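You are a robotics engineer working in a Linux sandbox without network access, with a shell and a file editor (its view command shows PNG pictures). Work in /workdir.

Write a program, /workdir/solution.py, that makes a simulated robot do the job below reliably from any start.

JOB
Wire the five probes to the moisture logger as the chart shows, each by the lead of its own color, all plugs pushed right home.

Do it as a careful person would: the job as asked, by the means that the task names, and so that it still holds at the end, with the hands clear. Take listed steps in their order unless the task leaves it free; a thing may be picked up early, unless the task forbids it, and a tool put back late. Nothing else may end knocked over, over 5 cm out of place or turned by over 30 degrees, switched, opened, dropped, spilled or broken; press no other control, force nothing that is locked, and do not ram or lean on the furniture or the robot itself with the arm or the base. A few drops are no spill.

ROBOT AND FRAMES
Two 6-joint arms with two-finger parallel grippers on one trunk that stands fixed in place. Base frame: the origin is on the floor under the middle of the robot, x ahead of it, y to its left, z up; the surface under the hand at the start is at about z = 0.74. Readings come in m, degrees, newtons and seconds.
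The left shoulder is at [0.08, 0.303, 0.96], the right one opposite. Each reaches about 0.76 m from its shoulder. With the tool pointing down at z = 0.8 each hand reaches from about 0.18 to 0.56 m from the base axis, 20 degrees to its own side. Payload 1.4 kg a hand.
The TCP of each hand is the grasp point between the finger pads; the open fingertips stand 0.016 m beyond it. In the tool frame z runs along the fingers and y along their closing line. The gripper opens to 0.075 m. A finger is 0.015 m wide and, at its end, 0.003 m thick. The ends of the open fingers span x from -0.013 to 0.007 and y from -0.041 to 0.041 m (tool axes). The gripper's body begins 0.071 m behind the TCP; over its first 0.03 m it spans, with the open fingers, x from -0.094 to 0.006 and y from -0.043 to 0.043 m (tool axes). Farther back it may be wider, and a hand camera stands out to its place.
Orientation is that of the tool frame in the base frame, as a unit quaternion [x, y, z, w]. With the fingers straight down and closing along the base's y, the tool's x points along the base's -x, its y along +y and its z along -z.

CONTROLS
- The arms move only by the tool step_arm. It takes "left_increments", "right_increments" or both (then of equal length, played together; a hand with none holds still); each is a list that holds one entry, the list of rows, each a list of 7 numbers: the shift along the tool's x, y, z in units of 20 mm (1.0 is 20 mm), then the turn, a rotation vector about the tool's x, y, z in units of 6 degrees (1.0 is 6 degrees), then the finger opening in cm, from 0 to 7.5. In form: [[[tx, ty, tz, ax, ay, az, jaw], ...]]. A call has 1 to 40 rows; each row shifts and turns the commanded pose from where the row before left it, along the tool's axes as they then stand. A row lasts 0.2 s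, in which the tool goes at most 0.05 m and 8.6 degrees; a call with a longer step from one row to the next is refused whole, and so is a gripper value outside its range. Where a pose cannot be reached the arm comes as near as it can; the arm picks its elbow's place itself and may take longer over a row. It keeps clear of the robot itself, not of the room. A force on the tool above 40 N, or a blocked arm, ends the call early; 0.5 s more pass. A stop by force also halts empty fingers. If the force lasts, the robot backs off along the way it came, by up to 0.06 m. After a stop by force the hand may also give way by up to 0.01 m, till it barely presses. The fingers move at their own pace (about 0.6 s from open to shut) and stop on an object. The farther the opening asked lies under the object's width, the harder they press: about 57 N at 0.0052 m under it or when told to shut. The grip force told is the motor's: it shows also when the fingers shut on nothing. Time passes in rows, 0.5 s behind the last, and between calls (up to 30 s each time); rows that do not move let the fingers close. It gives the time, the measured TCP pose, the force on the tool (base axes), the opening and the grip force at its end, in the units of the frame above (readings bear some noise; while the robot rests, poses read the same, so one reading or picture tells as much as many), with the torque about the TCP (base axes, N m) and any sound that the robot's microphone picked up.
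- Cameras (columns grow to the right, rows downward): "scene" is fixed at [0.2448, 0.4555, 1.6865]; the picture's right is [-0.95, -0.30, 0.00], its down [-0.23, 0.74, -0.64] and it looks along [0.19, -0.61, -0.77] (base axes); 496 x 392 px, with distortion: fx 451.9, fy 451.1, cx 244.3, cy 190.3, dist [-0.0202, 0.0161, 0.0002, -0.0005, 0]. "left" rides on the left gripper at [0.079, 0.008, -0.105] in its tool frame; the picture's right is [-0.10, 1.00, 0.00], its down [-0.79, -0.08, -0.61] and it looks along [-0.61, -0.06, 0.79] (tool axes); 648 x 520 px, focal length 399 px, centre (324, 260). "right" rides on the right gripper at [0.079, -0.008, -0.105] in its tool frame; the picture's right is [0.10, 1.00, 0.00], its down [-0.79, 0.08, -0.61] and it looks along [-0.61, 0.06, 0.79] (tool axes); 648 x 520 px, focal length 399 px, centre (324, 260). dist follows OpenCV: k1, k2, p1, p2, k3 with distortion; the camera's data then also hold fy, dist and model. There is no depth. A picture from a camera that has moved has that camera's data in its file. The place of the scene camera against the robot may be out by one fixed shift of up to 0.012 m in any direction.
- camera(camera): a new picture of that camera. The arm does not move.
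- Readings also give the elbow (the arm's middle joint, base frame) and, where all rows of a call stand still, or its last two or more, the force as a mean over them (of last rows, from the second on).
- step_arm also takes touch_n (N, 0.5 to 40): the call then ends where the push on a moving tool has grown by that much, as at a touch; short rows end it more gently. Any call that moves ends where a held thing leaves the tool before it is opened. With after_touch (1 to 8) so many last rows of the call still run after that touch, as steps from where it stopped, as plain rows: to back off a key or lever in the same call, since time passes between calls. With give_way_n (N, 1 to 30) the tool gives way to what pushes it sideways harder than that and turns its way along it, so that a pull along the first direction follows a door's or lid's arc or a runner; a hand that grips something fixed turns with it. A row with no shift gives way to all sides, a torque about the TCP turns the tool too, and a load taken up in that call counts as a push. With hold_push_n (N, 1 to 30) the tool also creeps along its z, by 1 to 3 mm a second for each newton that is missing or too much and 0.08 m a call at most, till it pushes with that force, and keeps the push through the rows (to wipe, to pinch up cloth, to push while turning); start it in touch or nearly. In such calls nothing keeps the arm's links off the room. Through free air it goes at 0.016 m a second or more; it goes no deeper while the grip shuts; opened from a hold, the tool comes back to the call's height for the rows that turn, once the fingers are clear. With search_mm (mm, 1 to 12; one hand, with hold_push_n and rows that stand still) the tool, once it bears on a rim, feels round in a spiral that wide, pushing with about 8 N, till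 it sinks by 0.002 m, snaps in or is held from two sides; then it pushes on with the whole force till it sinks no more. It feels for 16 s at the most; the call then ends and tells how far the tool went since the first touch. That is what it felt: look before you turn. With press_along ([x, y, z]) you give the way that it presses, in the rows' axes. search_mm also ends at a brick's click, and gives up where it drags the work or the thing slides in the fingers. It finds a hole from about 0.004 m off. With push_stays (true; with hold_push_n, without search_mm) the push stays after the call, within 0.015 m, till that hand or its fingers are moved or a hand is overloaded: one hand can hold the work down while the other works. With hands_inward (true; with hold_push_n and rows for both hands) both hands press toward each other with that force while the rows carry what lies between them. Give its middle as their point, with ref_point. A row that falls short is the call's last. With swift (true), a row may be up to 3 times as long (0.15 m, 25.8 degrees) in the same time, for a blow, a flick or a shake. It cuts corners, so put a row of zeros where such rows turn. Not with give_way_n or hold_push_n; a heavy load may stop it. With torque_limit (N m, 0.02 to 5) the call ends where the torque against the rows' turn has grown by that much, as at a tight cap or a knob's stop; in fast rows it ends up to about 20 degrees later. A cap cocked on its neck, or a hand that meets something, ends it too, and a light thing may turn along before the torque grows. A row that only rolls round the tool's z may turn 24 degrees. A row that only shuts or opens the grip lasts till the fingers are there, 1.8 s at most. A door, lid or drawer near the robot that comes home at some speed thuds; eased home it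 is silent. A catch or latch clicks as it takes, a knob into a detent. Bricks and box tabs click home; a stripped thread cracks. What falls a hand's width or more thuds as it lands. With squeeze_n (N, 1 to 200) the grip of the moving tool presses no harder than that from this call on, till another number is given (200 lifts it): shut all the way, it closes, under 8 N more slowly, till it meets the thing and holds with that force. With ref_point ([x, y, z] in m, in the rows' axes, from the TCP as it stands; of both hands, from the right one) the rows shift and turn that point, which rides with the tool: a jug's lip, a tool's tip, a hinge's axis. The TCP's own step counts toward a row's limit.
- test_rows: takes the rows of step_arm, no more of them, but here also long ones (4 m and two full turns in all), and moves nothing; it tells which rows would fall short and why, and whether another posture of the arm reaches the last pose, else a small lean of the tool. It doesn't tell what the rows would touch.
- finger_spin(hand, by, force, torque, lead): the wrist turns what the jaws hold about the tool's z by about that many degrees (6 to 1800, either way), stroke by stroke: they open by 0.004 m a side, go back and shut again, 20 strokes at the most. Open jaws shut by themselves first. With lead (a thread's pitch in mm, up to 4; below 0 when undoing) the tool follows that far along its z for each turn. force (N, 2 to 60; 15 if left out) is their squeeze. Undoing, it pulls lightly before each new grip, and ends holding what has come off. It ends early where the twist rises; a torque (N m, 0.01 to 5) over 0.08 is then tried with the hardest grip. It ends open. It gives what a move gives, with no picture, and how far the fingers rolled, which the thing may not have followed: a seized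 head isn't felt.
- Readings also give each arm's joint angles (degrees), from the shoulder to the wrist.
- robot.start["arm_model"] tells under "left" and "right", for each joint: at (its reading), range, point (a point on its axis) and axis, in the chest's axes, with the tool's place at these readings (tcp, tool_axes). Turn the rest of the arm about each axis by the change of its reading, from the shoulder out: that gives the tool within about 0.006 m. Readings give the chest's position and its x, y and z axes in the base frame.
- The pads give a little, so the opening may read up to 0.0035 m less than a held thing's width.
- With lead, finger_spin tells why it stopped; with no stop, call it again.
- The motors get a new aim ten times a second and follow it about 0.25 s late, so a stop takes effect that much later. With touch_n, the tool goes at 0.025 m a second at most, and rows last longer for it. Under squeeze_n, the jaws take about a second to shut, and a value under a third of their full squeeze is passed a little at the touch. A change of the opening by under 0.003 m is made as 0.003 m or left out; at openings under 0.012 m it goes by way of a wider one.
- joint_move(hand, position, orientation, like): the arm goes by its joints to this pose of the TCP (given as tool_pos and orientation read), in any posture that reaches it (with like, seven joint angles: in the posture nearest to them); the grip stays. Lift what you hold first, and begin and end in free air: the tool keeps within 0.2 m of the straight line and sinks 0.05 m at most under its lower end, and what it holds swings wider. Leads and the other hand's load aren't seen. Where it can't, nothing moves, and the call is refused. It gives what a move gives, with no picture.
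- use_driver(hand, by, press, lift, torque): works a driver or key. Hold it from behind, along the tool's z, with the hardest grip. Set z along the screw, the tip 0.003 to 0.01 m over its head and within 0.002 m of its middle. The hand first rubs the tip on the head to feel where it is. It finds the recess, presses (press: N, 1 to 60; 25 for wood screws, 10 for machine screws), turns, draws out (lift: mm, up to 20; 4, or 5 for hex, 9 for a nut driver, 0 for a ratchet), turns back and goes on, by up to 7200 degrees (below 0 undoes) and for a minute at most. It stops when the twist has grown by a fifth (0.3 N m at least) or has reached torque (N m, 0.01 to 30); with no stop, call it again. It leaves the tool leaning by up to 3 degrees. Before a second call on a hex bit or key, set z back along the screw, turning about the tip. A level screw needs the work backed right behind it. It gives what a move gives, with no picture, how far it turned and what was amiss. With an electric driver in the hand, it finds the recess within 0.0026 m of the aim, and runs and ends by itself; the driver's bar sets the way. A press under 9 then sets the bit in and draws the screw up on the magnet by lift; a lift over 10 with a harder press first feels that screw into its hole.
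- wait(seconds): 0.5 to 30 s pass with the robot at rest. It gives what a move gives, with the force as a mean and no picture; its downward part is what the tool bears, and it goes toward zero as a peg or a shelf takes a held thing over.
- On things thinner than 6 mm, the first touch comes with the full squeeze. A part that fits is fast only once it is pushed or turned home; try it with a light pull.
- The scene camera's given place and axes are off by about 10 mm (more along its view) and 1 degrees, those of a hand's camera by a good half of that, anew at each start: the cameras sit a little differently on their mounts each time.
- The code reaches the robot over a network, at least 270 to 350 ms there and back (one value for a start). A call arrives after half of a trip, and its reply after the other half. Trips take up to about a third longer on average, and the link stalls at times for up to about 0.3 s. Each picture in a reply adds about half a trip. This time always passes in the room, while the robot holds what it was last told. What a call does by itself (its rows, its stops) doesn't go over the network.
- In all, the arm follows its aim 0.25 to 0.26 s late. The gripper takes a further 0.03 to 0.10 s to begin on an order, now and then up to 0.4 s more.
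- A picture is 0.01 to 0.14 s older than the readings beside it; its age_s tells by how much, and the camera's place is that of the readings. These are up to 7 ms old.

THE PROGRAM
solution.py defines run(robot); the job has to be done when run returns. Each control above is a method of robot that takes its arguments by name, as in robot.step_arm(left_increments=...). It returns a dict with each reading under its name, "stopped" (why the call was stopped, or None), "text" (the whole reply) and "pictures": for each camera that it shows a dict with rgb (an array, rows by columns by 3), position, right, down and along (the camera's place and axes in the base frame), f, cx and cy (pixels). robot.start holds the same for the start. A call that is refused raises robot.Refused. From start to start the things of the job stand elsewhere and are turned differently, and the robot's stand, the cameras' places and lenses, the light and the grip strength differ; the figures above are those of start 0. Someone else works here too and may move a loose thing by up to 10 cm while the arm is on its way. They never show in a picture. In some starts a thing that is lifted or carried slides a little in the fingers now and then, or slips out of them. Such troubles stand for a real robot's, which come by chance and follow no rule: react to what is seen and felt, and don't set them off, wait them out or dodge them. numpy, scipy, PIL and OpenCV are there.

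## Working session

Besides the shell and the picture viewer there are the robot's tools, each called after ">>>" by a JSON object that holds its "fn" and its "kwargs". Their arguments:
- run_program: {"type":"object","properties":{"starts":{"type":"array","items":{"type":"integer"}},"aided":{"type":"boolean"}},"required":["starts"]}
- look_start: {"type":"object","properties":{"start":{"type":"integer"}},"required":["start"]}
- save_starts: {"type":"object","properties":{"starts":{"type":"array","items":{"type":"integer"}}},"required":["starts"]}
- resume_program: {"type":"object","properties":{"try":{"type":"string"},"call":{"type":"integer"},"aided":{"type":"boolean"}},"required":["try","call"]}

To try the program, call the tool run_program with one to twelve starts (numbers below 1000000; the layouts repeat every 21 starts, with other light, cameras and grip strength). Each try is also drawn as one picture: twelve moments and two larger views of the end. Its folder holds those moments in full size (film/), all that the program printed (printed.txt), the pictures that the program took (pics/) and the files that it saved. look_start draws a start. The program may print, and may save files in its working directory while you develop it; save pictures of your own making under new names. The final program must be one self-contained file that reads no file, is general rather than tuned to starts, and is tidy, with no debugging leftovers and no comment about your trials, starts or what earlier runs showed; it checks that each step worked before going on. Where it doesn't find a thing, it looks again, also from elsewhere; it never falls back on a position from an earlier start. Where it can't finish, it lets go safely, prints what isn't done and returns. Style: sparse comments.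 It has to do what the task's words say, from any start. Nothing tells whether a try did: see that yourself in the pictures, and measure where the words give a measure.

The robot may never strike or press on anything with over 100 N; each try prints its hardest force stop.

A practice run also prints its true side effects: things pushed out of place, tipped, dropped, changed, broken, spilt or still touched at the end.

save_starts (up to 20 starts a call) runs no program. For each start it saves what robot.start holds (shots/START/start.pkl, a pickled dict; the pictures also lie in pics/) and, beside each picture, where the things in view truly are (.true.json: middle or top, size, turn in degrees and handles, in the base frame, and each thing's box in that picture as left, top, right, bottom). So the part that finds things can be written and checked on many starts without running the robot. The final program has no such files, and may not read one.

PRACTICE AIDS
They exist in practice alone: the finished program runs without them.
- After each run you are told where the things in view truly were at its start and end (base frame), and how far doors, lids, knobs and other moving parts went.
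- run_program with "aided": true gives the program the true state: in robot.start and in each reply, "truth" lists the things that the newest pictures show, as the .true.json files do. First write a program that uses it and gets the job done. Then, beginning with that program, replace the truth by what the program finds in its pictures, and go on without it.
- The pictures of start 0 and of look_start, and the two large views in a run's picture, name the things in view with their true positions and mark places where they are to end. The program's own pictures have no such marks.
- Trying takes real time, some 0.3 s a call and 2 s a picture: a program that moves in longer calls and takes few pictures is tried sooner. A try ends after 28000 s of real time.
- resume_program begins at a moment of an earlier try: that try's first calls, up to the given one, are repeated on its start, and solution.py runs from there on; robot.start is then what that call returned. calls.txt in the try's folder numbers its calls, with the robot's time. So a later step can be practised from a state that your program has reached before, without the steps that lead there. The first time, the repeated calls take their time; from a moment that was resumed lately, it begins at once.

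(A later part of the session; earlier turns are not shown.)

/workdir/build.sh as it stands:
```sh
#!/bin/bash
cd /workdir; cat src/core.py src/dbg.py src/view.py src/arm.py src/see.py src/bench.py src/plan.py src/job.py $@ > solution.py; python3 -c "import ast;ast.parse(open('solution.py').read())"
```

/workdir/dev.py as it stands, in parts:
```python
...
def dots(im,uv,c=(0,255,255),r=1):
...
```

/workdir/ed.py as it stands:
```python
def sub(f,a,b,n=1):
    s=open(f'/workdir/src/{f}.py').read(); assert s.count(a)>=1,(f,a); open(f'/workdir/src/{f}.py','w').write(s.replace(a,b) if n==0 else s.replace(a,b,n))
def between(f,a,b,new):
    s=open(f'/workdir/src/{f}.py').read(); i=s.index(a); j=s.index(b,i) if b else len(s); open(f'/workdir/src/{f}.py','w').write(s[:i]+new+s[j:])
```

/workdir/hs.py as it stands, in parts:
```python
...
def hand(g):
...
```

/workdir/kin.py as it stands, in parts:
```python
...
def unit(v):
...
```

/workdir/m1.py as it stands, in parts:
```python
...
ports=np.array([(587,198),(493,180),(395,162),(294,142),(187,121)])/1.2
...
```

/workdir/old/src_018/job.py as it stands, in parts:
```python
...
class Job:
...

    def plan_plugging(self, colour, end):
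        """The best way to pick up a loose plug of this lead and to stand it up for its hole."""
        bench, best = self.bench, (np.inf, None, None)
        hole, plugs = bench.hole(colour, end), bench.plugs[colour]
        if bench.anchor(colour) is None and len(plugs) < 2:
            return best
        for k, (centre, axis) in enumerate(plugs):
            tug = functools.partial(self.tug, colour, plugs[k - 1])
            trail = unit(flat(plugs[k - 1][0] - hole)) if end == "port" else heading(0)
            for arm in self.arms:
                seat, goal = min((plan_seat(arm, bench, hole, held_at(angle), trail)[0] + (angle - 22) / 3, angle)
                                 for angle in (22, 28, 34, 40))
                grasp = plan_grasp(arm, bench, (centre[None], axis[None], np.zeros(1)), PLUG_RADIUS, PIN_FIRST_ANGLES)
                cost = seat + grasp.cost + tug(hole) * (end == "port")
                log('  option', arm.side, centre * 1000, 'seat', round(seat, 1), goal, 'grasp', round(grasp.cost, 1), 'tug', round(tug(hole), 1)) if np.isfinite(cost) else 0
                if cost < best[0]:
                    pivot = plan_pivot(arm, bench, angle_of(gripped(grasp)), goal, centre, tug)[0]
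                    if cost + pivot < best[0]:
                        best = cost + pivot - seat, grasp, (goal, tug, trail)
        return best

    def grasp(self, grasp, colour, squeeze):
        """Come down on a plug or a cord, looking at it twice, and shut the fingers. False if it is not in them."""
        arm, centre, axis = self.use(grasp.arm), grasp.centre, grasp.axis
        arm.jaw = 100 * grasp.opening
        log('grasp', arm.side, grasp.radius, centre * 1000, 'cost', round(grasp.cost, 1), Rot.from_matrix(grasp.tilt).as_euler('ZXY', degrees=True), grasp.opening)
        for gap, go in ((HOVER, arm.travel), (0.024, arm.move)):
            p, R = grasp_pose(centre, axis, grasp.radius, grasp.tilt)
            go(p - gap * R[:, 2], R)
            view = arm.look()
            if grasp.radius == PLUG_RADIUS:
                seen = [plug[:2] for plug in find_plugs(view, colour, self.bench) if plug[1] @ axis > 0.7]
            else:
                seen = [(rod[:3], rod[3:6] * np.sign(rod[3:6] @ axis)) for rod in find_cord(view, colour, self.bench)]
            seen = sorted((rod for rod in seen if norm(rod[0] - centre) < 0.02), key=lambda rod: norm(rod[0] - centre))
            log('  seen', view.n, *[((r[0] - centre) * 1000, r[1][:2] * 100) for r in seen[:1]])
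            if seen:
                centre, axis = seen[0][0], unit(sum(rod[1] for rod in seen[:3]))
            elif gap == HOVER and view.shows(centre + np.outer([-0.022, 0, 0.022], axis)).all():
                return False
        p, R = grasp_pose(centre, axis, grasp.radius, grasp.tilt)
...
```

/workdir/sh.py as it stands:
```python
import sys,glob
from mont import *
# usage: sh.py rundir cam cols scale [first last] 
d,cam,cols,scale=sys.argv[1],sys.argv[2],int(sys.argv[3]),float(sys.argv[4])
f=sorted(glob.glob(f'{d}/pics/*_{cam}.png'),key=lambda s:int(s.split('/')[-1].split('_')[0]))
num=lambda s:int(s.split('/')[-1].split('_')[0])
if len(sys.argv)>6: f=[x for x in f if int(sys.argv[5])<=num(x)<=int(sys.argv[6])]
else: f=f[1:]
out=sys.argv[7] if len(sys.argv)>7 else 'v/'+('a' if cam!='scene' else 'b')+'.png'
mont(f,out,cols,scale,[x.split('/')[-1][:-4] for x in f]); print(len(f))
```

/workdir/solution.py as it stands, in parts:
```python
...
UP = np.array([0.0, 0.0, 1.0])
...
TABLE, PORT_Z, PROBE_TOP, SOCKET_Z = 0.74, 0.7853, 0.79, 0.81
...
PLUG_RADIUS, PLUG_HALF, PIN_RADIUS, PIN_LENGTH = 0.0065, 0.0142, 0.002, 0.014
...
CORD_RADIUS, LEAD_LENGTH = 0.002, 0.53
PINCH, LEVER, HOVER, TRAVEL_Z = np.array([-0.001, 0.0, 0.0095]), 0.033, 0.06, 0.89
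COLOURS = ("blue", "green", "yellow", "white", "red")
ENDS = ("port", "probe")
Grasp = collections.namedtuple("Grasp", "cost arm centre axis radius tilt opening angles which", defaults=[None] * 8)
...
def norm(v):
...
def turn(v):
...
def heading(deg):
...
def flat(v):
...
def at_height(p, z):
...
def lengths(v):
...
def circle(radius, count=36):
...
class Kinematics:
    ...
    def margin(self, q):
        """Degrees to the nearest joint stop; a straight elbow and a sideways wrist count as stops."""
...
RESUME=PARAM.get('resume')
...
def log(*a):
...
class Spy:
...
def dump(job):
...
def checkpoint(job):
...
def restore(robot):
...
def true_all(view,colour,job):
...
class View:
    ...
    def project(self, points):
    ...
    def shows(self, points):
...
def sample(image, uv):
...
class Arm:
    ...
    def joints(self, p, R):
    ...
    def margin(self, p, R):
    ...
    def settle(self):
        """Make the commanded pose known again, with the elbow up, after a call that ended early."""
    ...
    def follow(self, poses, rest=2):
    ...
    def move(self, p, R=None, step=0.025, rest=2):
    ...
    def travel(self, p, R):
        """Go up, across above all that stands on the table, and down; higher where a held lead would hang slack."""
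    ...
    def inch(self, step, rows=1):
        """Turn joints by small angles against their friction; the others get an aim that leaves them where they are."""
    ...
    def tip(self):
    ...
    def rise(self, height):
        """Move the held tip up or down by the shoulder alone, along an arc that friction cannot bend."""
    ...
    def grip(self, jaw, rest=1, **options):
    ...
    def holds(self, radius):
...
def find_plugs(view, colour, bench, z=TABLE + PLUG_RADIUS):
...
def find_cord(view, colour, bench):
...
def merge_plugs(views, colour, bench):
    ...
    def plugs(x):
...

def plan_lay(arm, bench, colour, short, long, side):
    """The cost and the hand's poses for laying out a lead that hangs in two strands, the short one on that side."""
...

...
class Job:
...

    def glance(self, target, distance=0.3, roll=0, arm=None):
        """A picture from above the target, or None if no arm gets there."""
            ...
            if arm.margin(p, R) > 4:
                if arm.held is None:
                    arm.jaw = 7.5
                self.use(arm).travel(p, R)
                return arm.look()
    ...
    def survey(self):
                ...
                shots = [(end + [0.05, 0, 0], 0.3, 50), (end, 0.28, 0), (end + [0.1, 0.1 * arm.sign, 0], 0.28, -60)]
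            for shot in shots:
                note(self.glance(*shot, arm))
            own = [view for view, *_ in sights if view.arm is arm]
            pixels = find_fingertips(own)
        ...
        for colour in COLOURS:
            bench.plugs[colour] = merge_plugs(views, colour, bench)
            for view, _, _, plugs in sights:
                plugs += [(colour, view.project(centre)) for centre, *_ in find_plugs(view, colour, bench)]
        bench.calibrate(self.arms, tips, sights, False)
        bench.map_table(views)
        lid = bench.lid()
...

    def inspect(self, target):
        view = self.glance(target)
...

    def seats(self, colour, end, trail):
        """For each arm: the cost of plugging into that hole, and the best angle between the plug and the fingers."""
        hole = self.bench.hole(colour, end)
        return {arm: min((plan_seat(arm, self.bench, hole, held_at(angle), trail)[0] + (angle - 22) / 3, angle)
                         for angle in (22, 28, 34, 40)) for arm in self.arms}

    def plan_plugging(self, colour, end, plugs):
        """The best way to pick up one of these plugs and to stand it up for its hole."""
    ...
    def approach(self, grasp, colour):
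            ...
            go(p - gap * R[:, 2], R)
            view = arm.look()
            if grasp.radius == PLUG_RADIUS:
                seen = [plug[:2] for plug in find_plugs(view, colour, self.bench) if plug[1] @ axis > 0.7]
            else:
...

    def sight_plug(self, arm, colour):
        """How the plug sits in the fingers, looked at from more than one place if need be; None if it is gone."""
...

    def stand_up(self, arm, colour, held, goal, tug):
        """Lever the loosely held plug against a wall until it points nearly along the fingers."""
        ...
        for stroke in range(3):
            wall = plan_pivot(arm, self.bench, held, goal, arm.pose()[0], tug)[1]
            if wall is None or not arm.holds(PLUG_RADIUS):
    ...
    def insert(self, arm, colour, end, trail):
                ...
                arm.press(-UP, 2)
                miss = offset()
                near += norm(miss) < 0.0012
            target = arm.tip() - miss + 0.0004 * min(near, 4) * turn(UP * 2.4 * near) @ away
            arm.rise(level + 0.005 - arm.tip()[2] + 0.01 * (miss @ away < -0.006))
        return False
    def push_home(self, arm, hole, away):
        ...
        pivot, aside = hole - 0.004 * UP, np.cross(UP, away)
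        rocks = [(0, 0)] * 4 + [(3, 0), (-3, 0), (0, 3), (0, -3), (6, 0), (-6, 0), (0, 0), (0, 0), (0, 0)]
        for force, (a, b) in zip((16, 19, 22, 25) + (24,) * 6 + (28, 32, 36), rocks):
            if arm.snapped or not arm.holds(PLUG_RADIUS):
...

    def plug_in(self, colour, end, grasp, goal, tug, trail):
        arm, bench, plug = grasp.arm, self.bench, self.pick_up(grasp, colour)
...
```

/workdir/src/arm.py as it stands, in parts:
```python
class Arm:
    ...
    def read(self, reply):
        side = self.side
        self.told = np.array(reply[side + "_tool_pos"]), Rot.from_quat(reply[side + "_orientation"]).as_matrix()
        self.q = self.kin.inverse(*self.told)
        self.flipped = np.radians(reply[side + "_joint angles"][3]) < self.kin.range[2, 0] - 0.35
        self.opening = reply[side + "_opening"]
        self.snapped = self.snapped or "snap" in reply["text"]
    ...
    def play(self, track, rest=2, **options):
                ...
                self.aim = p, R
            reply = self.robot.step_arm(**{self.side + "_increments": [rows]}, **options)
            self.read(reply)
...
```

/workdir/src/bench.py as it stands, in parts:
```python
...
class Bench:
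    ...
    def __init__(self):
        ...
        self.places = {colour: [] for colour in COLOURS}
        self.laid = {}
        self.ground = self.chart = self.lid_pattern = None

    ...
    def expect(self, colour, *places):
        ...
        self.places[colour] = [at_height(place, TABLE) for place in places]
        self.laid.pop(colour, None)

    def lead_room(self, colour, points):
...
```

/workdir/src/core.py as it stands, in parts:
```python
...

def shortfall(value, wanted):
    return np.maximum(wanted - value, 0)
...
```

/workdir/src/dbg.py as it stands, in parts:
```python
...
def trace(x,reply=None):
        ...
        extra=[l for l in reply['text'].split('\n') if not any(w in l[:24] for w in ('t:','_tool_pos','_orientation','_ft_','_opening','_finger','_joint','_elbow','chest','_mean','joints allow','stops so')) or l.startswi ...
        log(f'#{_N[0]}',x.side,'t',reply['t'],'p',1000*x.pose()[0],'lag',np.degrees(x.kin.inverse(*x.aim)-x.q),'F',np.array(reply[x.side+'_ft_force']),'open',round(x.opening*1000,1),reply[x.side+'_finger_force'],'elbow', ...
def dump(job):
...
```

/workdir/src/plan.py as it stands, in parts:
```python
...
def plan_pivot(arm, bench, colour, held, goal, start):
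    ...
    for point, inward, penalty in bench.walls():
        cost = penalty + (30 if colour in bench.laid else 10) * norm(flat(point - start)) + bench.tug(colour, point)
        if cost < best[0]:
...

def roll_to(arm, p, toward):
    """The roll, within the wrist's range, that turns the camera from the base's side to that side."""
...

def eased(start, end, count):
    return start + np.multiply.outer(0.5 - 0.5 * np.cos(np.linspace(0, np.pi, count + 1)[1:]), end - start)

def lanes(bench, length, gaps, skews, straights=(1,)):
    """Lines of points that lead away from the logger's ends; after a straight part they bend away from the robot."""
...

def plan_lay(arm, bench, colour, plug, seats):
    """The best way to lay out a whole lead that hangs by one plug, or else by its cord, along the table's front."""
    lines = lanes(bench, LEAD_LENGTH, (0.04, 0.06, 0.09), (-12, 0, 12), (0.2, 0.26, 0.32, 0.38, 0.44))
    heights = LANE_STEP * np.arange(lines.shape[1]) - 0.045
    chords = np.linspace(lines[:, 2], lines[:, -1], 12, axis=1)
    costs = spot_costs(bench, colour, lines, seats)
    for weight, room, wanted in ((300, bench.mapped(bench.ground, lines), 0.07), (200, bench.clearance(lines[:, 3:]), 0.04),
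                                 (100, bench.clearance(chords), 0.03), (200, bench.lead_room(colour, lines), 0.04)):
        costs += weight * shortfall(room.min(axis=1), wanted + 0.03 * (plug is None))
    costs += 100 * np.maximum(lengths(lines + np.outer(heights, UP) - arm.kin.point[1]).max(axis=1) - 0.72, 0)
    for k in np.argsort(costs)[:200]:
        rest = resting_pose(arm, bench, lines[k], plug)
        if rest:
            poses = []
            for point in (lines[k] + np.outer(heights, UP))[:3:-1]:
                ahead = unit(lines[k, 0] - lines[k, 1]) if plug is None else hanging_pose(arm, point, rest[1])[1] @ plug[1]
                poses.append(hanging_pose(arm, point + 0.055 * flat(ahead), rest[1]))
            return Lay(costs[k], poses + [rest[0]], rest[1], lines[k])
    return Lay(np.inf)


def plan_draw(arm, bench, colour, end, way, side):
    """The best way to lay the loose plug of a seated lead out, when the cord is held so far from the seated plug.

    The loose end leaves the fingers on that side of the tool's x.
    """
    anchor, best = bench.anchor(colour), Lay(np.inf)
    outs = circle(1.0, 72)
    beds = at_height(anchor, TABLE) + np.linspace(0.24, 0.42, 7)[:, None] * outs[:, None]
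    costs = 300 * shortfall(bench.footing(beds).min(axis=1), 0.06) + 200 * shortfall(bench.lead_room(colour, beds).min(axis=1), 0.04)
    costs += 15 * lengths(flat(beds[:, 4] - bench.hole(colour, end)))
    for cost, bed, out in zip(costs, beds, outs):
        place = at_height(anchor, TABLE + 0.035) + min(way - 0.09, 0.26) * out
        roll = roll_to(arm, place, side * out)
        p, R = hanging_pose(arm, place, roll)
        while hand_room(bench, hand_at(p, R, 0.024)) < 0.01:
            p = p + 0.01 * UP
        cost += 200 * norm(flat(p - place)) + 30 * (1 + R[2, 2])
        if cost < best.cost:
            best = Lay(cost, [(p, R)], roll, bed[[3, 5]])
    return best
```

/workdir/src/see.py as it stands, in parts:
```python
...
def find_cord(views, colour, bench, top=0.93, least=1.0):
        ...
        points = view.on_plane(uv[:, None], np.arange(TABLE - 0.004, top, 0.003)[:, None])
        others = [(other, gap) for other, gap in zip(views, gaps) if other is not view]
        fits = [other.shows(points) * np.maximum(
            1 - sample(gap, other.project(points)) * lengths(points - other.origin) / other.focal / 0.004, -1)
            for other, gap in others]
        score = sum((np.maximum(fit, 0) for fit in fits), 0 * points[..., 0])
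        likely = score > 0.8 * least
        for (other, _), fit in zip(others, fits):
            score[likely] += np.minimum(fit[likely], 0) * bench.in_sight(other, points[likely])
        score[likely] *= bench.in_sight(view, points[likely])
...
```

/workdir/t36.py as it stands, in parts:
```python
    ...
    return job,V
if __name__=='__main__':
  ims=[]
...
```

View /workdir/v/a.png

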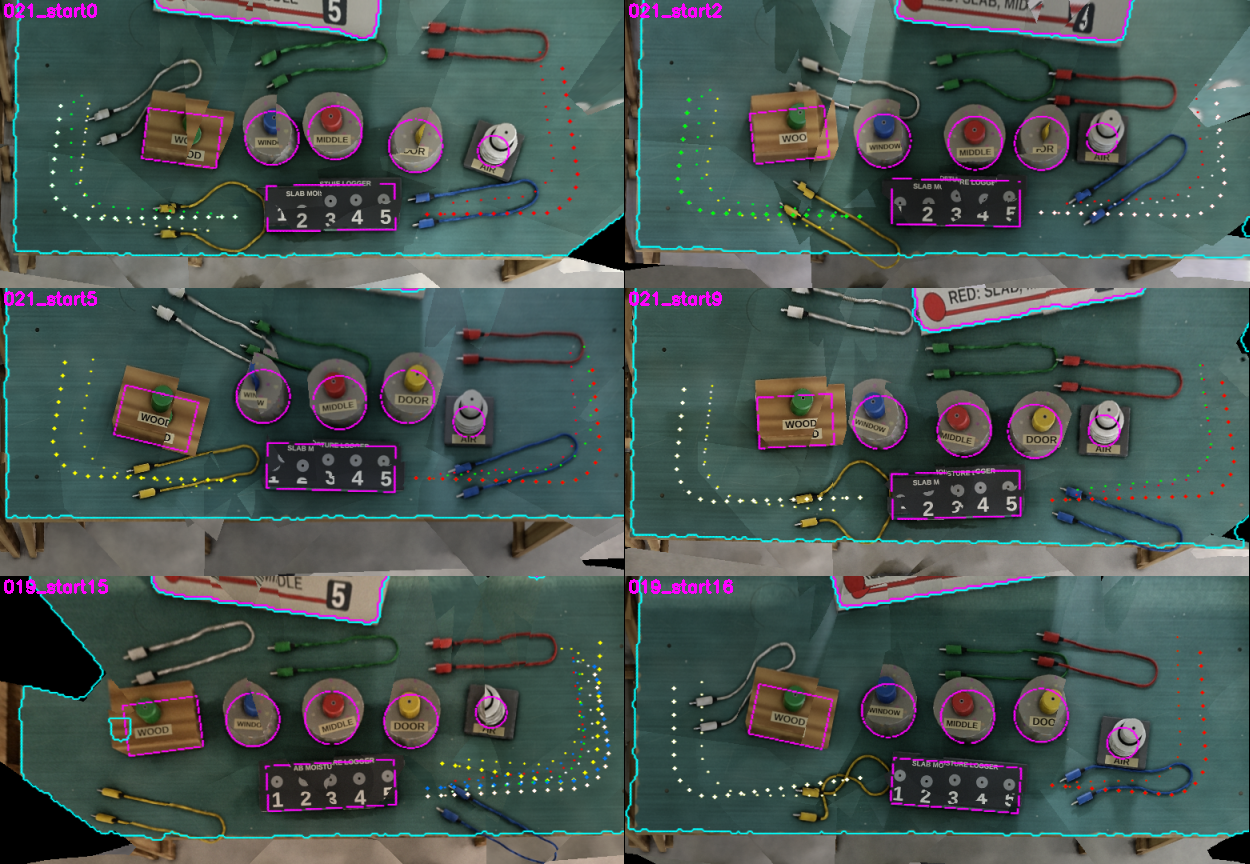

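```bash
cd /workdir && python3 - <<'E'
from ed import *
sub('bench','        self.laid = {}\n','')
sub('bench','        self.laid.pop(colour, None)\n','')
sub('plan','(30 if colour in bench.laid else 10)','(30 if bench.anchor(colour) is None else 10)')
between('plan','def eased(','def lanes','''def glide(arm, start, end, count):
    """Hanging poses from one point and roll to another, starting and ending gently."""
    shares = 0.5 - 0.5 * np.cos(np.linspace(0, np.pi, count + 1)[1:])
    return [hanging_pose(arm, x[:3], x[3]) for x in np.r_[start] + np.outer(shares, np.r_[end] - np.r_[start])]


def dangling(arm, point, roll, plug):
    """The hanging pose at which the cord of a held plug comes down from that point."""
    return hanging_pose(arm, point + 0.06 * flat(hanging_pose(arm, point, roll)[1] @ plug[1]), roll)


def overreach(arm, points):
    return 200 * np.maximum(lengths(points - arm.kin.point[1]) - 0.71, 0)


''')
between('plan','def plan_lay(',None,'''def plan_lay(arm, bench, colour, plug, seats):
    """The best way to lay out a whole lead that hangs by one plug, or else by its cord, along the table's front."""
    lines = lanes(bench, LEAD_LENGTH, (0.04, 0.06, 0.09), (-12, 0, 12), (0.2, 0.26, 0.32, 0.38, 0.44))
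    slopes = lines + np.outer(LANE_STEP * np.arange(lines.shape[1]) - 0.045, UP)
    costs = spot_costs(bench, colour, lines, seats) + overreach(arm, slopes).max(axis=1) / 2
    for weight, room, wanted in ((300, bench.mapped(bench.ground, lines), 0.08), (200, bench.clearance(lines[:, 3:]), 0.04),
                                 (200, bench.lead_room(colour, lines), 0.04)):
        costs += weight * shortfall(room.min(axis=1), wanted + 0.03 * (plug is None))
    for k in np.argsort(costs)[:200]:
        rest = resting_pose(arm, bench, lines[k], plug)
        if rest:
            pose, roll = rest
            poses = [hanging_pose(arm, p, roll) if plug is None else dangling(arm, p, roll, plug) for p in slopes[k, :3:-1]]
            return Lay(costs[k], poses + [pose], roll, lines[k])
    return Lay(np.inf)


def beds(bench, colour, end):
    """Lines round one hole of a lead on which its other plug may come to rest: their costs, points and ways out."""
    outs = circle(1.0, 180)
    lines = at_height(bench.hole(colour, end), TABLE) + np.linspace(0.26, 0.46, 6)[:, None] * outs[:, None]
    room = np.minimum(bench.clearance(lines), bench.mapped(bench.ground, lines) - 0.01)
    costs = 300 * shortfall(room.min(axis=1), 0.08) + 200 * shortfall(bench.lead_room(colour, lines).min(axis=1), 0.04)
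    return costs + 15 * lengths(flat(lines[:, 3] - bench.hole(colour, other(end)))), lines, outs


def plan_trail(arm, bench, colour, end, plug):
    """The best way to bring a lead that hangs by one plug down to that plug's hole, the rest trailing on the table."""
    costs, lines, outs = beds(bench, colour, end)
    costs += overreach(arm, lines[:, -1] + 0.45 * UP)
    k, hole = costs.argmin(), bench.hole(colour, end)
    roll = roll_to(arm, hole, -outs[k])
    poses = [dangling(arm, p, roll, plug) for p in np.linspace(lines[k, -1] + 0.45 * UP, hole + 0.12 * UP, 14)]
    return Lay(costs[k], poses, roll, lines[k])


def plan_draw(arm, bench, colour, end, way, side):
    """The best way to lay out the loose plug of a lead whose other plug is in, with the cord held so far from that.

    The loose end leaves the fingers on that side of the tool's x.
    """
    best, foot = Lay(np.inf), at_height(bench.anchor(colour), TABLE)
    for cost, line, out in sorted(zip(*beds(bench, colour, other(end))), key=lambda bed: bed[0])[:40]:
        place = foot + (way - 0.11) * out + 0.035 * UP
        roll = roll_to(arm, place, side * out)
        p, R = hanging_pose(arm, place, roll)
        while hand_room(bench, hand_at(p, R, 0.024)) < 0.01:
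            p = p + 0.01 * UP
        cost += 100 * norm(p - place) + 30 * (1 + R[2, 2])
        if cost < best.cost:
            best = Lay(cost, [hanging_pose(arm, foot + (way - 0.06) * out + 0.15 * UP, roll), (p, R)], roll, line)
    return best


def cord_rods(bench, cord, axes, way, others, best_way):
    """Where a traced cord may be pinched: level rods that point along it, their costs, and the way to each."""
    offsets, further = cord - cord[:, None], way - way[:, None]
    near = lengths(offsets) < 0.02
    sense = np.sum(near * further * np.sum(offsets * axes[:, None], axis=2), axis=1)
    level = flat(axes) * np.where(sense < 0, -1, 1)[:, None]
    room = np.minimum(bench.clearance(cord), cord[:, 2] - TABLE)
    centres = cord - np.outer(np.minimum(room - CORD_RADIUS, 0.012), UP)
    costs = 80 * abs(way - best_way) + 15 * axes[:, 2] ** 2 + 15 * np.any(near & (abs(further) > 0.06), axis=1)
    costs += 1500 * shortfall(distances(centres, others), 0.025)
    some = np.unique(np.rint(cord / 0.015), axis=0, return_index=True)[1]
    return (centres[some], level[some] / lengths(level[some])[:, None], costs[some]), way[some]
''')
sub('core','def shortfall(','''def other(end):
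    return ENDS[end == ENDS[0]]


def shortfall(''')
sub('see','''        others = [(other, gap) for other, gap in zip(views, gaps) if other is not view]
        fits = [other.shows(points) * np.maximum(
            1 - sample(gap, other.project(points)) * lengths(points - other.origin) / other.focal / 0.004, -1)
            for other, gap in others]''','''        others = [(second, gap) for second, gap in zip(views, gaps) if second is not view]
        fits = [second.shows(points) * np.maximum(
            1 - sample(gap, second.project(points)) * lengths(points - second.origin) / second.focal / 0.004, -1)
            for second, gap in others]''')
sub('see','''        for (other, _), fit in zip(others, fits):
            score[likely] += np.minimum(fit[likely], 0) * bench.in_sight(other, points[likely])''','''        for (second, _), fit in zip(others, fits):
            score[likely] += np.minimum(fit[likely], 0) * bench.in_sight(second, points[likely])''')
sub('plan','def roll_to(','''def roll_of(arm):
    p, R = arm.pose()
    return roll_to(arm, p, turn(np.cross(-UP, R[:, 2])).T @ R[:, 0])


def roll_to(''')

# job
sub('job','def glance(self, target, distance=0.3, roll=0, arm=None):','def glance(self, target, distance=0.3, roll=0, arm=None, jaw=7.5):')
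sub('job','''                if arm.held is None:
                    arm.jaw = 7.5
''','''                arm.jaw = jaw
''')
sub('job','''            for shot in shots:
                note(self.glance(*shot, arm))
''','''            for shot in [(ports[2] + [0.1, 0.48 * arm.sign, 0], 0.38, 0)] + shots:
                note(self.glance(*shot, arm))
''')
sub('job','''            bench.plugs[colour] = merge_plugs(views, colour, bench)
        for view in views:
''','''            bench.plugs[colour] = merge_plugs(views, colour, bench)
            bench.cords[colour] = trace_cord(find_cord(views, colour, bench, TABLE + 0.009, 0.6), None)[0]
            bench.places[colour] = [centre for centre, _ in bench.plugs[colour]] or list(bench.cords[colour][::50])
        for view in views:
''')
between('job','    def inspect(','    def seats(','''    def inspect(self, target, distance=0.3, rolls=(0,), jaw=7.5):
        views = list(filter(None, (self.glance(target, distance, roll, None, jaw) for roll in rolls)))
        for view in views:
            self.bench.note(view)
        return views

    def spot_plugs(self, colour, views):
        bench = self.bench
        bench.plugs[colour] = merge_plugs(views, colour, bench)[:2 if bench.anchor(colour) is None else 1]
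        bench.places[colour] = [centre for centre, _ in bench.plugs[colour]] or bench.places[colour]
        log('located', colour, *[str(c * 1000) + str(a[:2] * 100) for c, a in bench.plugs[colour]], len(views), 'views', views and true_all(views[0], colour, self))
        return views

    def locate(self, colour):
        """Look for the loose plugs of a lead where they are expected."""
        views = []
        for target in self.bench.places[colour]:
            if not any(self.bench.shown(view, target + circle(0.04, 8)).mean() > 0.7 for view in views):
                views += self.inspect(target)
        return self.spot_plugs(colour, views)

    def search(self, colour):
        """Follow the cord of a lead in pictures from three sides: from where it is expected, else all over the table."""
        bench, views, visited = self.bench, [], []
        anchor, known, middle = bench.anchor(colour), bench.places[colour], at_height(bench.ports()[2], TABLE)
        if anchor is None:
            grid = [middle + [x, y, 0] for x in (0, 0.27) for y in np.arange(-0.5, 0.51, 0.25)]
            targets = known + sorted(grid, key=lambda place: norm(place - (known + [middle])[0]))
        else:
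            targets = [anchor + 0.25 * (place - anchor) for place in known[:1]] + [anchor] + known + list(anchor + circle(0.15, 4))
        while targets and (anchor is None or len(views) < 9):
            target = targets.pop(0)
            if distances(flat(target), visited) < 0.08:
                continue
            visited.append(flat(target))
            first = self.inspect(target, 0.38, (0,), 0)
            if first and cord_mask(first[0], colour).sum() > 150:
                views = views[-6:] + first + self.inspect(target, 0.38, (80, -80), 0)
                cord, _, way = trace_cord(find_cord(views, colour, bench), anchor)
                log('  traced', colour, [view.n for view in views], len(way), way.max(initial=0).round(2))
                if way.max(initial=0) > (0.25 if anchor is None else 0.38):
                    break
                targets[:0] = cord[np.argsort(way)[-1:]]
        return self.spot_plugs(colour, views)

''')
between('job','    def plan_plugging(','    def sight_plug(','''    def plan_plugging(self, colour, end):
        """The best way to pick up a plug of a lead and to stand it up for that hole: cost, grasp and angle."""
        bench, best = self.bench, (np.inf, None, None)
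        for arm, (seat, goal) in self.seats(colour, end).items():
            for centre, axis in bench.plugs[colour]:
                grasp = plan_grasp(arm, bench, one_rod(centre, axis), PLUG_RADIUS, PIN_FIRST_ANGLES)
                if seat + grasp.cost < best[0]:
                    cost = seat + grasp.cost + plan_pivot(arm, bench, colour, angle_of(gripped(grasp)), goal, centre)[0]
                    log('    option', arm.side, centre * 1000, 'seat', round(seat, 1), goal, 'grasp', round(grasp.cost, 1), 'all', round(cost, 1))
                    if cost < best[0]:
                        best = cost, grasp, goal
        return best

    def plan_put_down(self, arm, colour, end, plug):
        seats = {picker: cost for picker, (cost, _) in self.seats(colour, end).items()}
        return (plan_lay if self.bench.anchor(colour) is None else plan_place)(arm, self.bench, colour, plug, seats)

    def plan_by_plug(self, colour, end):
        """The best grasp of a plug for moving a lead."""
        best = np.inf, Grasp(np.inf)
        for arm, (centre, axis) in itertools.product(self.arms, self.bench.plugs[colour]):
            grasp = plan_grasp(arm, self.bench, one_rod(centre, axis), PLUG_RADIUS, PLUG_ANGLES)
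            if grasp.cost < best[0]:
                cost = grasp.cost + self.plan_put_down(arm, colour, end, gripped(grasp)).cost
                log('  by plug', arm.side, centre * 1000, *np.round([grasp.cost, cost], 1))
                if cost < best[0]:
                    best = cost, grasp
        return best[1]

    def plan_by_cord(self, colour, end, views):
        """The best grasp of the cord for moving a lead, the way along the cord to it, and how to lay the lead out."""
        bench, anchor, best = self.bench, self.bench.anchor(colour), (np.inf, Grasp(np.inf), None, None)
        cord, axes, way = trace_cord(find_cord(views, colour, bench), anchor)
        if len(cord):
            bench.cords[colour] = cord
            others = [find_cord(views, c, bench) for c in COLOURS if c != colour]
            rods, ways = cord_rods(bench, cord, axes, way, others, way.max() / 2 if anchor is None else 0.34)
            for arm in self.arms:
                grasp = plan_grasp(arm, bench, rods, CORD_RADIUS, CORD_ANGLES)
                if grasp.arm:
                    lay = (self.plan_put_down(arm, colour, end, None) if anchor is None else
                           plan_draw(arm, bench, colour, end, ways[grasp.which], np.sign(grasp.tilt[0, 0])))
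                    log('  by cord', arm.side, grasp.centre * 1000, *np.round([grasp.cost, lay.cost, ways[grasp.which]], 2))
                    if grasp.cost + lay.cost < best[0]:
                        best = grasp.cost + lay.cost, grasp, ways[grasp.which], lay
        return best[1:]

    def sight_rod(self, view, colour, grasp, cord):
        """The middle and the axis of the plug or the piece of cord that is about to be grasped, or None."""
        if grasp.radius == CORD_RADIUS:
            across = np.cross(UP, grasp.axis)
            shift = cord_shift(view, colour, grasp.centre + cord, across)
            return None if shift is None else (grasp.centre + shift * across, grasp.axis)
        seen = [plug[:2] for plug in find_plugs(view, colour, self.bench)
                if plug[1] @ grasp.axis > 0.7 and norm(plug[0] - grasp.centre) < 0.02]
        return min(seen, key=lambda plug: norm(plug[0] - grasp.centre), default=None)

    def approach(self, grasp, colour):
        """Come down over a plug or a cord, looking at it twice. Gives the grasp as it then stands, or None."""
        arm, cord = self.use(grasp.arm), self.bench.cords[colour] - grasp.centre
        arm.settle()
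        for gap, go in ((HOVER, arm.travel), (0.024, arm.move)):
            p, R = grasp_pose(grasp.centre, grasp.axis, grasp.radius, grasp.tilt)
            arm.jaw = 100 * grasp.opening
            go(p - gap * R[:, 2], R)
            view = arm.look()
            seen = self.sight_rod(view, colour, grasp, cord[lengths(cord - 0.006 * UP) < 0.02])
            log('  seen', view.n, seen and ((seen[0] - grasp.centre) * 1000, seen[1][:2] * 100))
            if seen:
                grasp = grasp._replace(centre=seen[0], axis=seen[1])
            elif gap == HOVER and view.shows(grasp.centre + np.outer([-0.022, 0, 0.022], grasp.axis)).all():
                return None
            if arm.margin(*grasp_pose(grasp.centre, grasp.axis, grasp.radius, grasp.tilt)) < -1:
                again = plan_grasp(arm, self.bench, one_rod(grasp.centre, grasp.axis), grasp.radius, grasp.angles)
                log('! replan', round(again.cost, 1))
                if again.arm is None or again.tilt[0, 0] * grasp.tilt[0, 0] < 0:
                    return None
                grasp = again
        return grasp

    def pinch(self, grasp):
        """Set the fingers down round a plug or a cord, shut them and lift it. False if they then hold nothing."""
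        arm, plug = grasp.arm, grasp.radius == PLUG_RADIUS
        p, R = grasp_pose(grasp.centre, grasp.axis, grasp.radius, grasp.tilt)
        p = p - 0.002 * grasp.axis * plug
        arm.move(p - 0.014 * R[:, 2], R, rest=1)
        if norm(np.cross(arm.pose()[0] - p, R[:, 2])) > 0.002:
            arm.inch(arm.joints(p - 0.012 * R[:, 2], R) - arm.q - arm.slack, 2)
        arm.move(p - 0.004 * UP, R, 0.006)
        if arm.pose()[0][2] < p[2] - 0.002:
            arm.move(p - 0.01 * UP, R, 0.006, 1)
        for _ in range(3 if grasp.centre[2] < TABLE + 0.008 else 0):
            if arm.rise(-0.004 - 0.004 * (abs(R[2, 1]) > 0.2)) > -0.002:
                break
        log('  off', R.T @ (arm.pose()[0] - p) * 1000)
        arm.grip(0, squeeze_n=20)
        arm.grip(0, 2, squeeze_n=200 if plug else 8)
        if arm.holds(grasp.radius):
            arm.move(p - (HOVER if plug else 0.02) * R[:, 2], R, 0.015)
        log('  holds', arm.holds(grasp.radius), arm.opening)
        return arm.holds(grasp.radius)

    def pick_up(self, planned, colour):
        """Take a lead by a plug or by its cord. Gives the grasp as it was made, or None."""
        log('grasp', planned.arm.side, planned.radius, planned.centre * 1000, 'cost', round(planned.cost, 1), Rot.from_matrix(planned.tilt).as_euler('ZXY', degrees=True), planned.opening)
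        bench, grasp = self.bench, self.approach(planned, colour)
        if grasp and self.pinch(grasp):
            bench.expect(colour, *bench.places[colour])
            grasp.arm.tether = bench.anchor(colour)
            return grasp
        bench.tried.append(planned.centre)
        if grasp:
            self.let_go(grasp.arm)
        return None

    def let_go(self, arm):
        arm.held = arm.tether = None
        arm.grip(2.4)
        p, R = arm.pose()
        arm.move(p + 0.05 * UP, R, 0.012, 0)

    def leave(self, arm, colour, places):
        """Let go of a lead, which is to lie at these places, or else somewhere under the hand."""
        self.bench.expect(colour, *([arm.tip()] + self.bench.places[colour][:2] if places is None else places))
        self.let_go(arm)

    def convey(self, arm, radius, *stages):
        """Follow lists of poses one after the other. False as soon as the lead is lost."""
        for poses in stages:
            arm.follow([pose for a, b in zip([arm.pose()] + poses, poses) for pose in arm.line(a, b, 0.022)], 4)
            if not arm.holds(radius):
                log('! LOST')
                return False
        return True

    def hoist(self, arm, radius, lay):
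        """Lift a loose lead till it hangs clear of everything, swing it over and let it down."""
        p, first = arm.pose()[0] + 0.08 * UP, lay.poses[0][0]
        top, over = (hanging_pose(arm, at_height(point, HOIST_Z), lay.roll)[0] for point in (p, first))
        log('hoist', lay.line[0] * 1000, lay.line[-1] * 1000, round(lay.cost, 1), np.degrees([roll_of(arm), lay.roll]))
        return self.convey(arm, radius, glide(arm, (p, roll_of(arm)), (at_height(p, HOIST_Z), lay.roll), 16),
                           glide(arm, (top, lay.roll), (over, lay.roll), int(8 + 45 * norm(over - top))),
                           glide(arm, (over, lay.roll), (first, lay.roll), 8), lay.poses)

    def draw_out(self, arm, anchor, way, lay):
        """Lift the held cord round its seated plug, neither taut nor slack, and lay the loose plug down."""
        reach, dome = way - 0.055, []
        ends = (np.r_[arm.pose()[0], roll_of(arm)], np.r_[lay.poses[0][0], lay.roll])
        for *point, roll in np.linspace(*ends, 24):
            offset = flat(point - anchor)
            offset *= min(0.8 * reach / max(norm(offset), 0.01), 1)
            dome.append(hanging_pose(arm, anchor + offset + np.sqrt(reach ** 2 - offset @ offset) * UP, roll))
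        log('draw', lay.line[3] * 1000, round(lay.cost, 1), np.degrees([ends[0][3], lay.roll]))
        return self.convey(arm, CORD_RADIUS, dome, lay.poses)

    def put_down(self, arm, colour, end, plug):
        """Lay the plug that the arm may still hold beside the logger."""
        lay = self.plan_put_down(arm, colour, end, plug) if arm.holds(PLUG_RADIUS) else Lay(np.inf)
        log('put down', round(lay.cost, 1), lay.poses and (lay.line[0] * 1000, (lay.line[0] - lay.line[1])[:2] * 4000))
        done = False
        if lay.poses and self.bench.anchor(colour) is None:
            done = self.hoist(arm, PLUG_RADIUS, lay)
        elif lay.poses:
            (p, R), = lay.poses
            done = (arm.travel(p + lay.line[1] - lay.line[0] + 0.06 * UP, R) and arm.move(p + 0.02 * UP, R, rest=0)
                    and arm.move(p, R, 0.008))
        self.leave(arm, colour, lay.line[1:2] if done else None)

    def move_by_plug(self, colour, end, planned):
        grasp = self.pick_up(planned, colour)
        if grasp:
            self.put_down(grasp.arm, colour, end, gripped(grasp))

    def move_by_cord(self, colour, planned, way, lay):
        arm, anchor = planned.arm, self.bench.anchor(colour)
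        if not self.pick_up(planned, colour):
            return
        if anchor is None:
            self.leave(arm, colour, lay.line[[9, 14]] if self.hoist(arm, CORD_RADIUS, lay) else None)
        else:
            self.leave(arm, colour, lay.line[2:3] if self.draw_out(arm, anchor, way, lay) else None)

''')
sub('job','''    def seats(self, colour, end, trail):''','''    def seats(self, colour, end):''')
sub('job','''        return {arm: min((plan_seat(arm, self.bench, hole, held_at(angle), trail)[0]''','''        return {arm: min((plan_seat(arm, self.bench, hole, held_at(angle), heading(0))[0]''')
sub('job','def stand_up(self, arm, colour, held, goal, tug):','def stand_up(self, arm, colour, held, goal):')
sub('job','plan_pivot(arm, self.bench, held, goal, arm.pose()[0], tug)[1]','plan_pivot(arm, self.bench, colour, held, goal, arm.pose()[0])[1]')
sub('job','''            view = arm.look()
            bench.note(view)
            seen = find_hole''','''            view, angle = arm.look(), angle_of(arm.held)
            bench.note(view)
            plug = find_held(view, colour, -10, 54)
            if plug is not None and plug[2] > arm.held[2] - 0.3:
                arm.held = plug
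            if abs(angle_of(arm.held) - angle) > 2.5 and not attempt:
                continue
            seen = find_hole''')
sub('job','''                miss = offset()
                near +=''','''                miss = offset()
                if arm.tip()[2] < level - 0.0015 and miss @ away < -0.0025:
                    return self.push_home(arm, hole, away)
                near +=''')
sub('job','''(6, 0), (-6, 0), (0, 0), (0, 0), (0, 0)]
        for force, (a, b) in zip((16, 19, 22, 25) + (24,) * 6''','''(6, 0), (-6, 0), (0, 6), (0, -6)] + [(0, 0)] * 3
        for force, (a, b) in zip((16, 19, 22, 25) + (24,) * 8''')
between('job','    def plug_in(',None,'''    def seat(self, arm, colour, end, trail):
        """Insert the held plug; if that fails, see anew how it sits in the fingers and try once more."""
        for _ in range(2):
            if self.insert(arm, colour, end, trail):
                return True
            p, R = arm.pose()
            arm.move(p + 0.03 * UP, R, 0.006, 0)
            plug = self.sight_plug(arm, colour)
            if plug is None or not 3 < angle_of(plug) < 50:
                break
            arm.held = plug
        return False

    def plug_in(self, colour, end, planned, goal):
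        arm, bench, grasp = planned.arm, self.bench, self.pick_up(planned, colour)
        if grasp is None:
            return
        trail, places = heading(0), []
        ready = self.stand_up(arm, colour, angle_of(gripped(grasp)), goal)
        if ready and bench.anchor(colour) is None:
            lay = plan_trail(arm, bench, colour, end, arm.held)
            trail, places = unit(lay.line[1] - lay.line[0]), [lay.line[2]]
            ready = self.hoist(arm, PLUG_RADIUS, lay)
        if ready and self.seat(arm, colour, end, trail):
            bench.seated.add((colour, end))
            bench.tried.clear()
            log('SEATED', colour, end)
            self.leave(arm, colour, places)
        else:
            log('FAILED', colour, end)
            self.put_down(arm, colour, end, arm.held or gripped(grasp))

    def advance(self, colour, end, limit):
        """Plug in if the cost of that is under the limit; else bring the lead to a better place and return False."""
        for look in (self.locate, self.search):
            views = look(colour)
            cost, grasp, goal = self.plan_plugging(colour, end)
            log('plan', colour, end, round(cost, 1))
            if cost < limit:
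                self.plug_in(colour, end, grasp, goal)
                return True
            grasp = self.plan_by_plug(colour, end)
            if grasp.cost < 18:
                break
        else:
            cord, way, lay = self.plan_by_cord(colour, end, views)
            if cord.cost + 10 < grasp.cost:
                self.move_by_cord(colour, cord, way, lay)
                return False
        if grasp.arm:
            self.move_by_plug(colour, end, grasp)
        return False

    def open_ends(self, colour):
        return [end for end in ENDS if (colour, end) not in self.bench.seated]

    def wire(self, colour):
        moves = 0
        for _ in range(10):
            if not self.open_ends(colour) or moves > 5:
                break
            checkpoint(self)
            moves = 0 if self.advance(colour, self.open_ends(colour)[0], 14 + 5 * moves) else moves + 1


def run(robot):
    job = Job(Spy(robot)) if not RESUME else restore(robot)
    try:
        if not job.bench.wiring:
            job.survey()
        for colour in ("yellow", "blue", "green", "red", "white"):
            job.wire(colour)
        job.inspect(job.bench.ports()[2] + [0.06, 0, 0], 0.3, (0, 60, -60), 0)
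        job.park(job.busy)
        print("open:", [(colour, end) for colour in COLOURS for end in job.open_ends(colour)])
    except Unfinished as reason:
        print("Not finished:", reason)
    finally:
        dump(job)
''')
E
./build.sh && python3 -m pyflakes solution.py 2>&1 | head; cat kin.py | head -5; ls m1.py hs.py; grep -n "class\|def " hs.py sh.py | head
```

```text
python3.13: No module named pyflakes
import numpy as np
from scipy.spatial.transform import Rotation as Rot

def unit(v):
    v = np.asarray(v, float)
hs.py
m1.py
hs.py:12:def hand(g):
hs.py:30:def rel(al,b,phi,var):
```

```bash
cd /workdir && cat > mock.py <<'E'
from t36 import *
import dev
class Mock:
    class Refused(Exception): pass
    def __init__(s,job):
        s.job=job; s.start=job.robot.start; s.path=[]; s.calls=0; s.open={'left':0.012,'right':0.012}; s.pose={a.side:a.told for a in job.arms}
        job.robot=s
        for a in job.arms: a.robot=s; a.aim=a.told; a.q=a.kin.inverse(*a.told); a.held=None
    def reply(s):
        r=dict(text='',stopped=None,t=0)
        for a in s.job.arms:
            p,R=s.pose[a.side]; q=a.kin.inverse(p,R)
            r.update({a.side+'_tool_pos':p,a.side+'_orientation':Rot.from_matrix(R).as_quat(),a.side+'_joint angles':np.insert(np.degrees(q),2,0),a.side+'_opening':s.open[a.side],a.side+'_ft_force':[0,0,0],a.side+'_finger_force':0})
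        return r
    def step_arm(s,**k):
        s.calls+=1
        for a in s.job.arms:
            for row in k.get(a.side+'_increments',[[]])[0]:
                p,R=s.pose[a.side]; row=np.array(row); assert norm(row[:3])*0.02<=0.05 and norm(row[3:6])*6<=8.6,row
                s.pose[a.side]=p+R@row[:3]*0.02,R@turn(np.radians(row[3:6]*6)); q=a.kin.inverse(*s.pose[a.side]); s.path.append(np.r_[s.pose[a.side][0],np.degrees(q),a.kin.margin(q),s.calls])
        return s.reply()
    def joint_move(s,hand,position,orientation,like):
        s.pose[hand]=np.array(position),Rot.from_quat(orientation).as_matrix(); return s.reply()
dev.log=lambda *a:None; dev.trace=lambda *a:None
if __name__=='__main__':
  import matplotlib; matplotlib.use('Agg'); import matplotlib.pyplot as plt
  job,V=first(sys.argv[1]); b=job.bench; m=Mock(job); fig,ax=plt.subplots(4,3,figsize=(15,11)); n=0
  def show(name):
    global n
    P=np.array(m.path); m.path=[]; print(name,len(P),'rows',int(P[-1,-1]-P[0,-1]+1),'calls','min margin',P[:,9].min().round(1))
    if n<4: ax[n,0].plot(P[:,:3]); ax[n,0].set_title(name); ax[n,1].plot(P[:,3:9]); ax[n,2].plot(-P[:,1],P[:,0],'.'); ax[n,2].axis('equal'); n+=1
  for c in ('yellow','blue','green','red','white'):
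    t=time.time(); cost,g,goal=job.plan_plugging(c,'port'); g2=job.plan_by_plug(c,'port'); print(c,round(cost,1),round(g2.cost,1),round(time.time()-t,1))
    if g2.arm is None: continue
    a=g2.arm; m.open[a.side]=0.012
    p,R=grasp_pose(g2.centre,g2.axis,g2.radius,g2.tilt); a.travel(p+0.05*UP,R); m.path=[]
    job.put_down(a,c,'port',gripped(g2)); show(c+' lay')
    a=job.nearest(b.hole(c,'port')); w=plan_pivot(a,b,c,90,22,b.ports()[0])[1]; p,R=pivot_path(*w,90,22,0,[1])[0]; a.travel(p+0.05*UP,R); m.path=[]
    a.held=held_at(22); lay=plan_trail(a,b,c,'port',a.held); job.hoist(a,PLUG_RADIUS,lay); show(c+' trail %.1f %s'%(lay.cost,lay.line[3]*1000)); a.held=None
    b.seated|={(c,'port')}
    m.open[a.side]=0.003; an=b.anchor(c); p=an+[0.2,0.05,0.03]; a.travel(*hanging_pose(a,p,0.3)); m.path=[]
    lay=plan_draw(a,b,c,'probe',0.34,-1); job.draw_out(a,an,0.34,lay); show(c+' draw %.1f %s'%(lay.cost,lay.line[3]*1000))
    m.open[a.side]=0.012; job.put_down(a,c,'probe',held_at(-90)); print('place',b.places[c][0]*1000); m.path=[]
    b.expect(c); b.seated|={(c,'probe')}
  plt.tight_layout(); plt.savefig('v/a.png',dpi=75)
E
python3 mock.py 021_start0
```

```text
Traceback (most recent call last):
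  File "/workdir/mock.py", line 26, in <module>
    import matplotlib; matplotlib.use('Agg'); import matplotlib.pyplot as plt
    ^^^^^^^^^^^^^^^^^
ModuleNotFoundError: No module named 'matplotlib'
```

```bash
cd /workdir && python3 - <<'E'
s=open('mock.py').read()
s=s.replace("  import matplotlib; matplotlib.use('Agg'); import matplotlib.pyplot as plt\n","").replace("fig,ax=plt.subplots(4,3,figsize=(15,11)); ","ims=[]; ")
s=s.replace("    if n<4: ax[n,0].plot(P[:,:3]); ax[n,0].set_title(name); ax[n,1].plot(P[:,3:9]); ax[n,2].plot(-P[:,1],P[:,0],'.'); ax[n,2].axis('equal'); n+=1","""    if n<6:
        im=np.full((260,1200,3),255,np.uint8); X=np.linspace(0,390,len(P)); C=[(255,0,0),(0,160,0),(0,0,255),(200,0,200),(0,160,200),(0,0,0)]
        for k in range(3): dots(im,np.column_stack([X,170-110*P[:,k]]),C[k],1)
        for k in range(6): dots(im,np.column_stack([400+X,130-P[:,3+k]]),C[k],1)
        dots(im,np.column_stack([950-300*P[:,1],260-300*P[:,0]]),C[0],1); cv2.putText(im,name,(810,20),0,0.5,(0,0,0)); ims.append(im[::1]); n+=1""")
s=s.replace("plt.tight_layout(); plt.savefig('v/a.png',dpi=75)","cv2.imwrite('v/a.png',cv2.resize(np.vstack(ims),None,fx=0.75,fy=0.6,interpolation=cv2.INTER_AREA))")
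open('mock.py','w').write(s)
E
python3 mock.py 021_start0
```

```text
yellow 8.7 0.0 0.5
yellow lay 133 rows 8 calls min margin 6.0
yellow trail 9.7 [375.6 111.1 740. ] 132 rows 4 calls min margin 4.8
yellow draw 9.7 [375.6 111.1 740. ] 53 rows 2 calls min margin 8.1
place [371.8 -46.2 740. ]
blue 2.2 0.0 0.3
blue lay 162 rows 9 calls min margin 5.9
blue trail 15.5 [ 374.4 -558.1  740. ] 130 rows 4 calls min margin 4.4
blue draw 15.5 [ 374.4 -558.1  740. ] 62 rows 3 calls min margin 7.1
place [ 370.2 -398.8  740. ]
green 12.0 1.8 0.3
green lay 136 rows 8 calls min margin 5.9
green trail 3.8 [375.  156.5 740. ] 139 rows 6 calls min margin 7.1
green draw 3.8 [375.  156.5 740. ] 53 rows 2 calls min margin 7.8
place [372.  -1. 740.]
red inf 4.0 0.1
red lay 131 rows 8 calls min margin 3.6
red trail 14.1 [389.9  20.1 740. ] 128 rows 4 calls min margin 7.1
red draw 8.2 [ 691.7 -572.2  740. ] 51 rows 2 calls min margin 5.1
place [ 568.9 -486.5  740. ]
white inf 0.8 0.4
white lay 126 rows 8 calls min margin 6.0
white trail 12.9 [376.1  65.7 740. ] 137 rows 4 calls min margin 7.3
white draw 11.7 [ 698.4 -515.7  740. ] 51 rows 2 calls min margin 5.3
place [ 571.8 -433.8  740. ]
```

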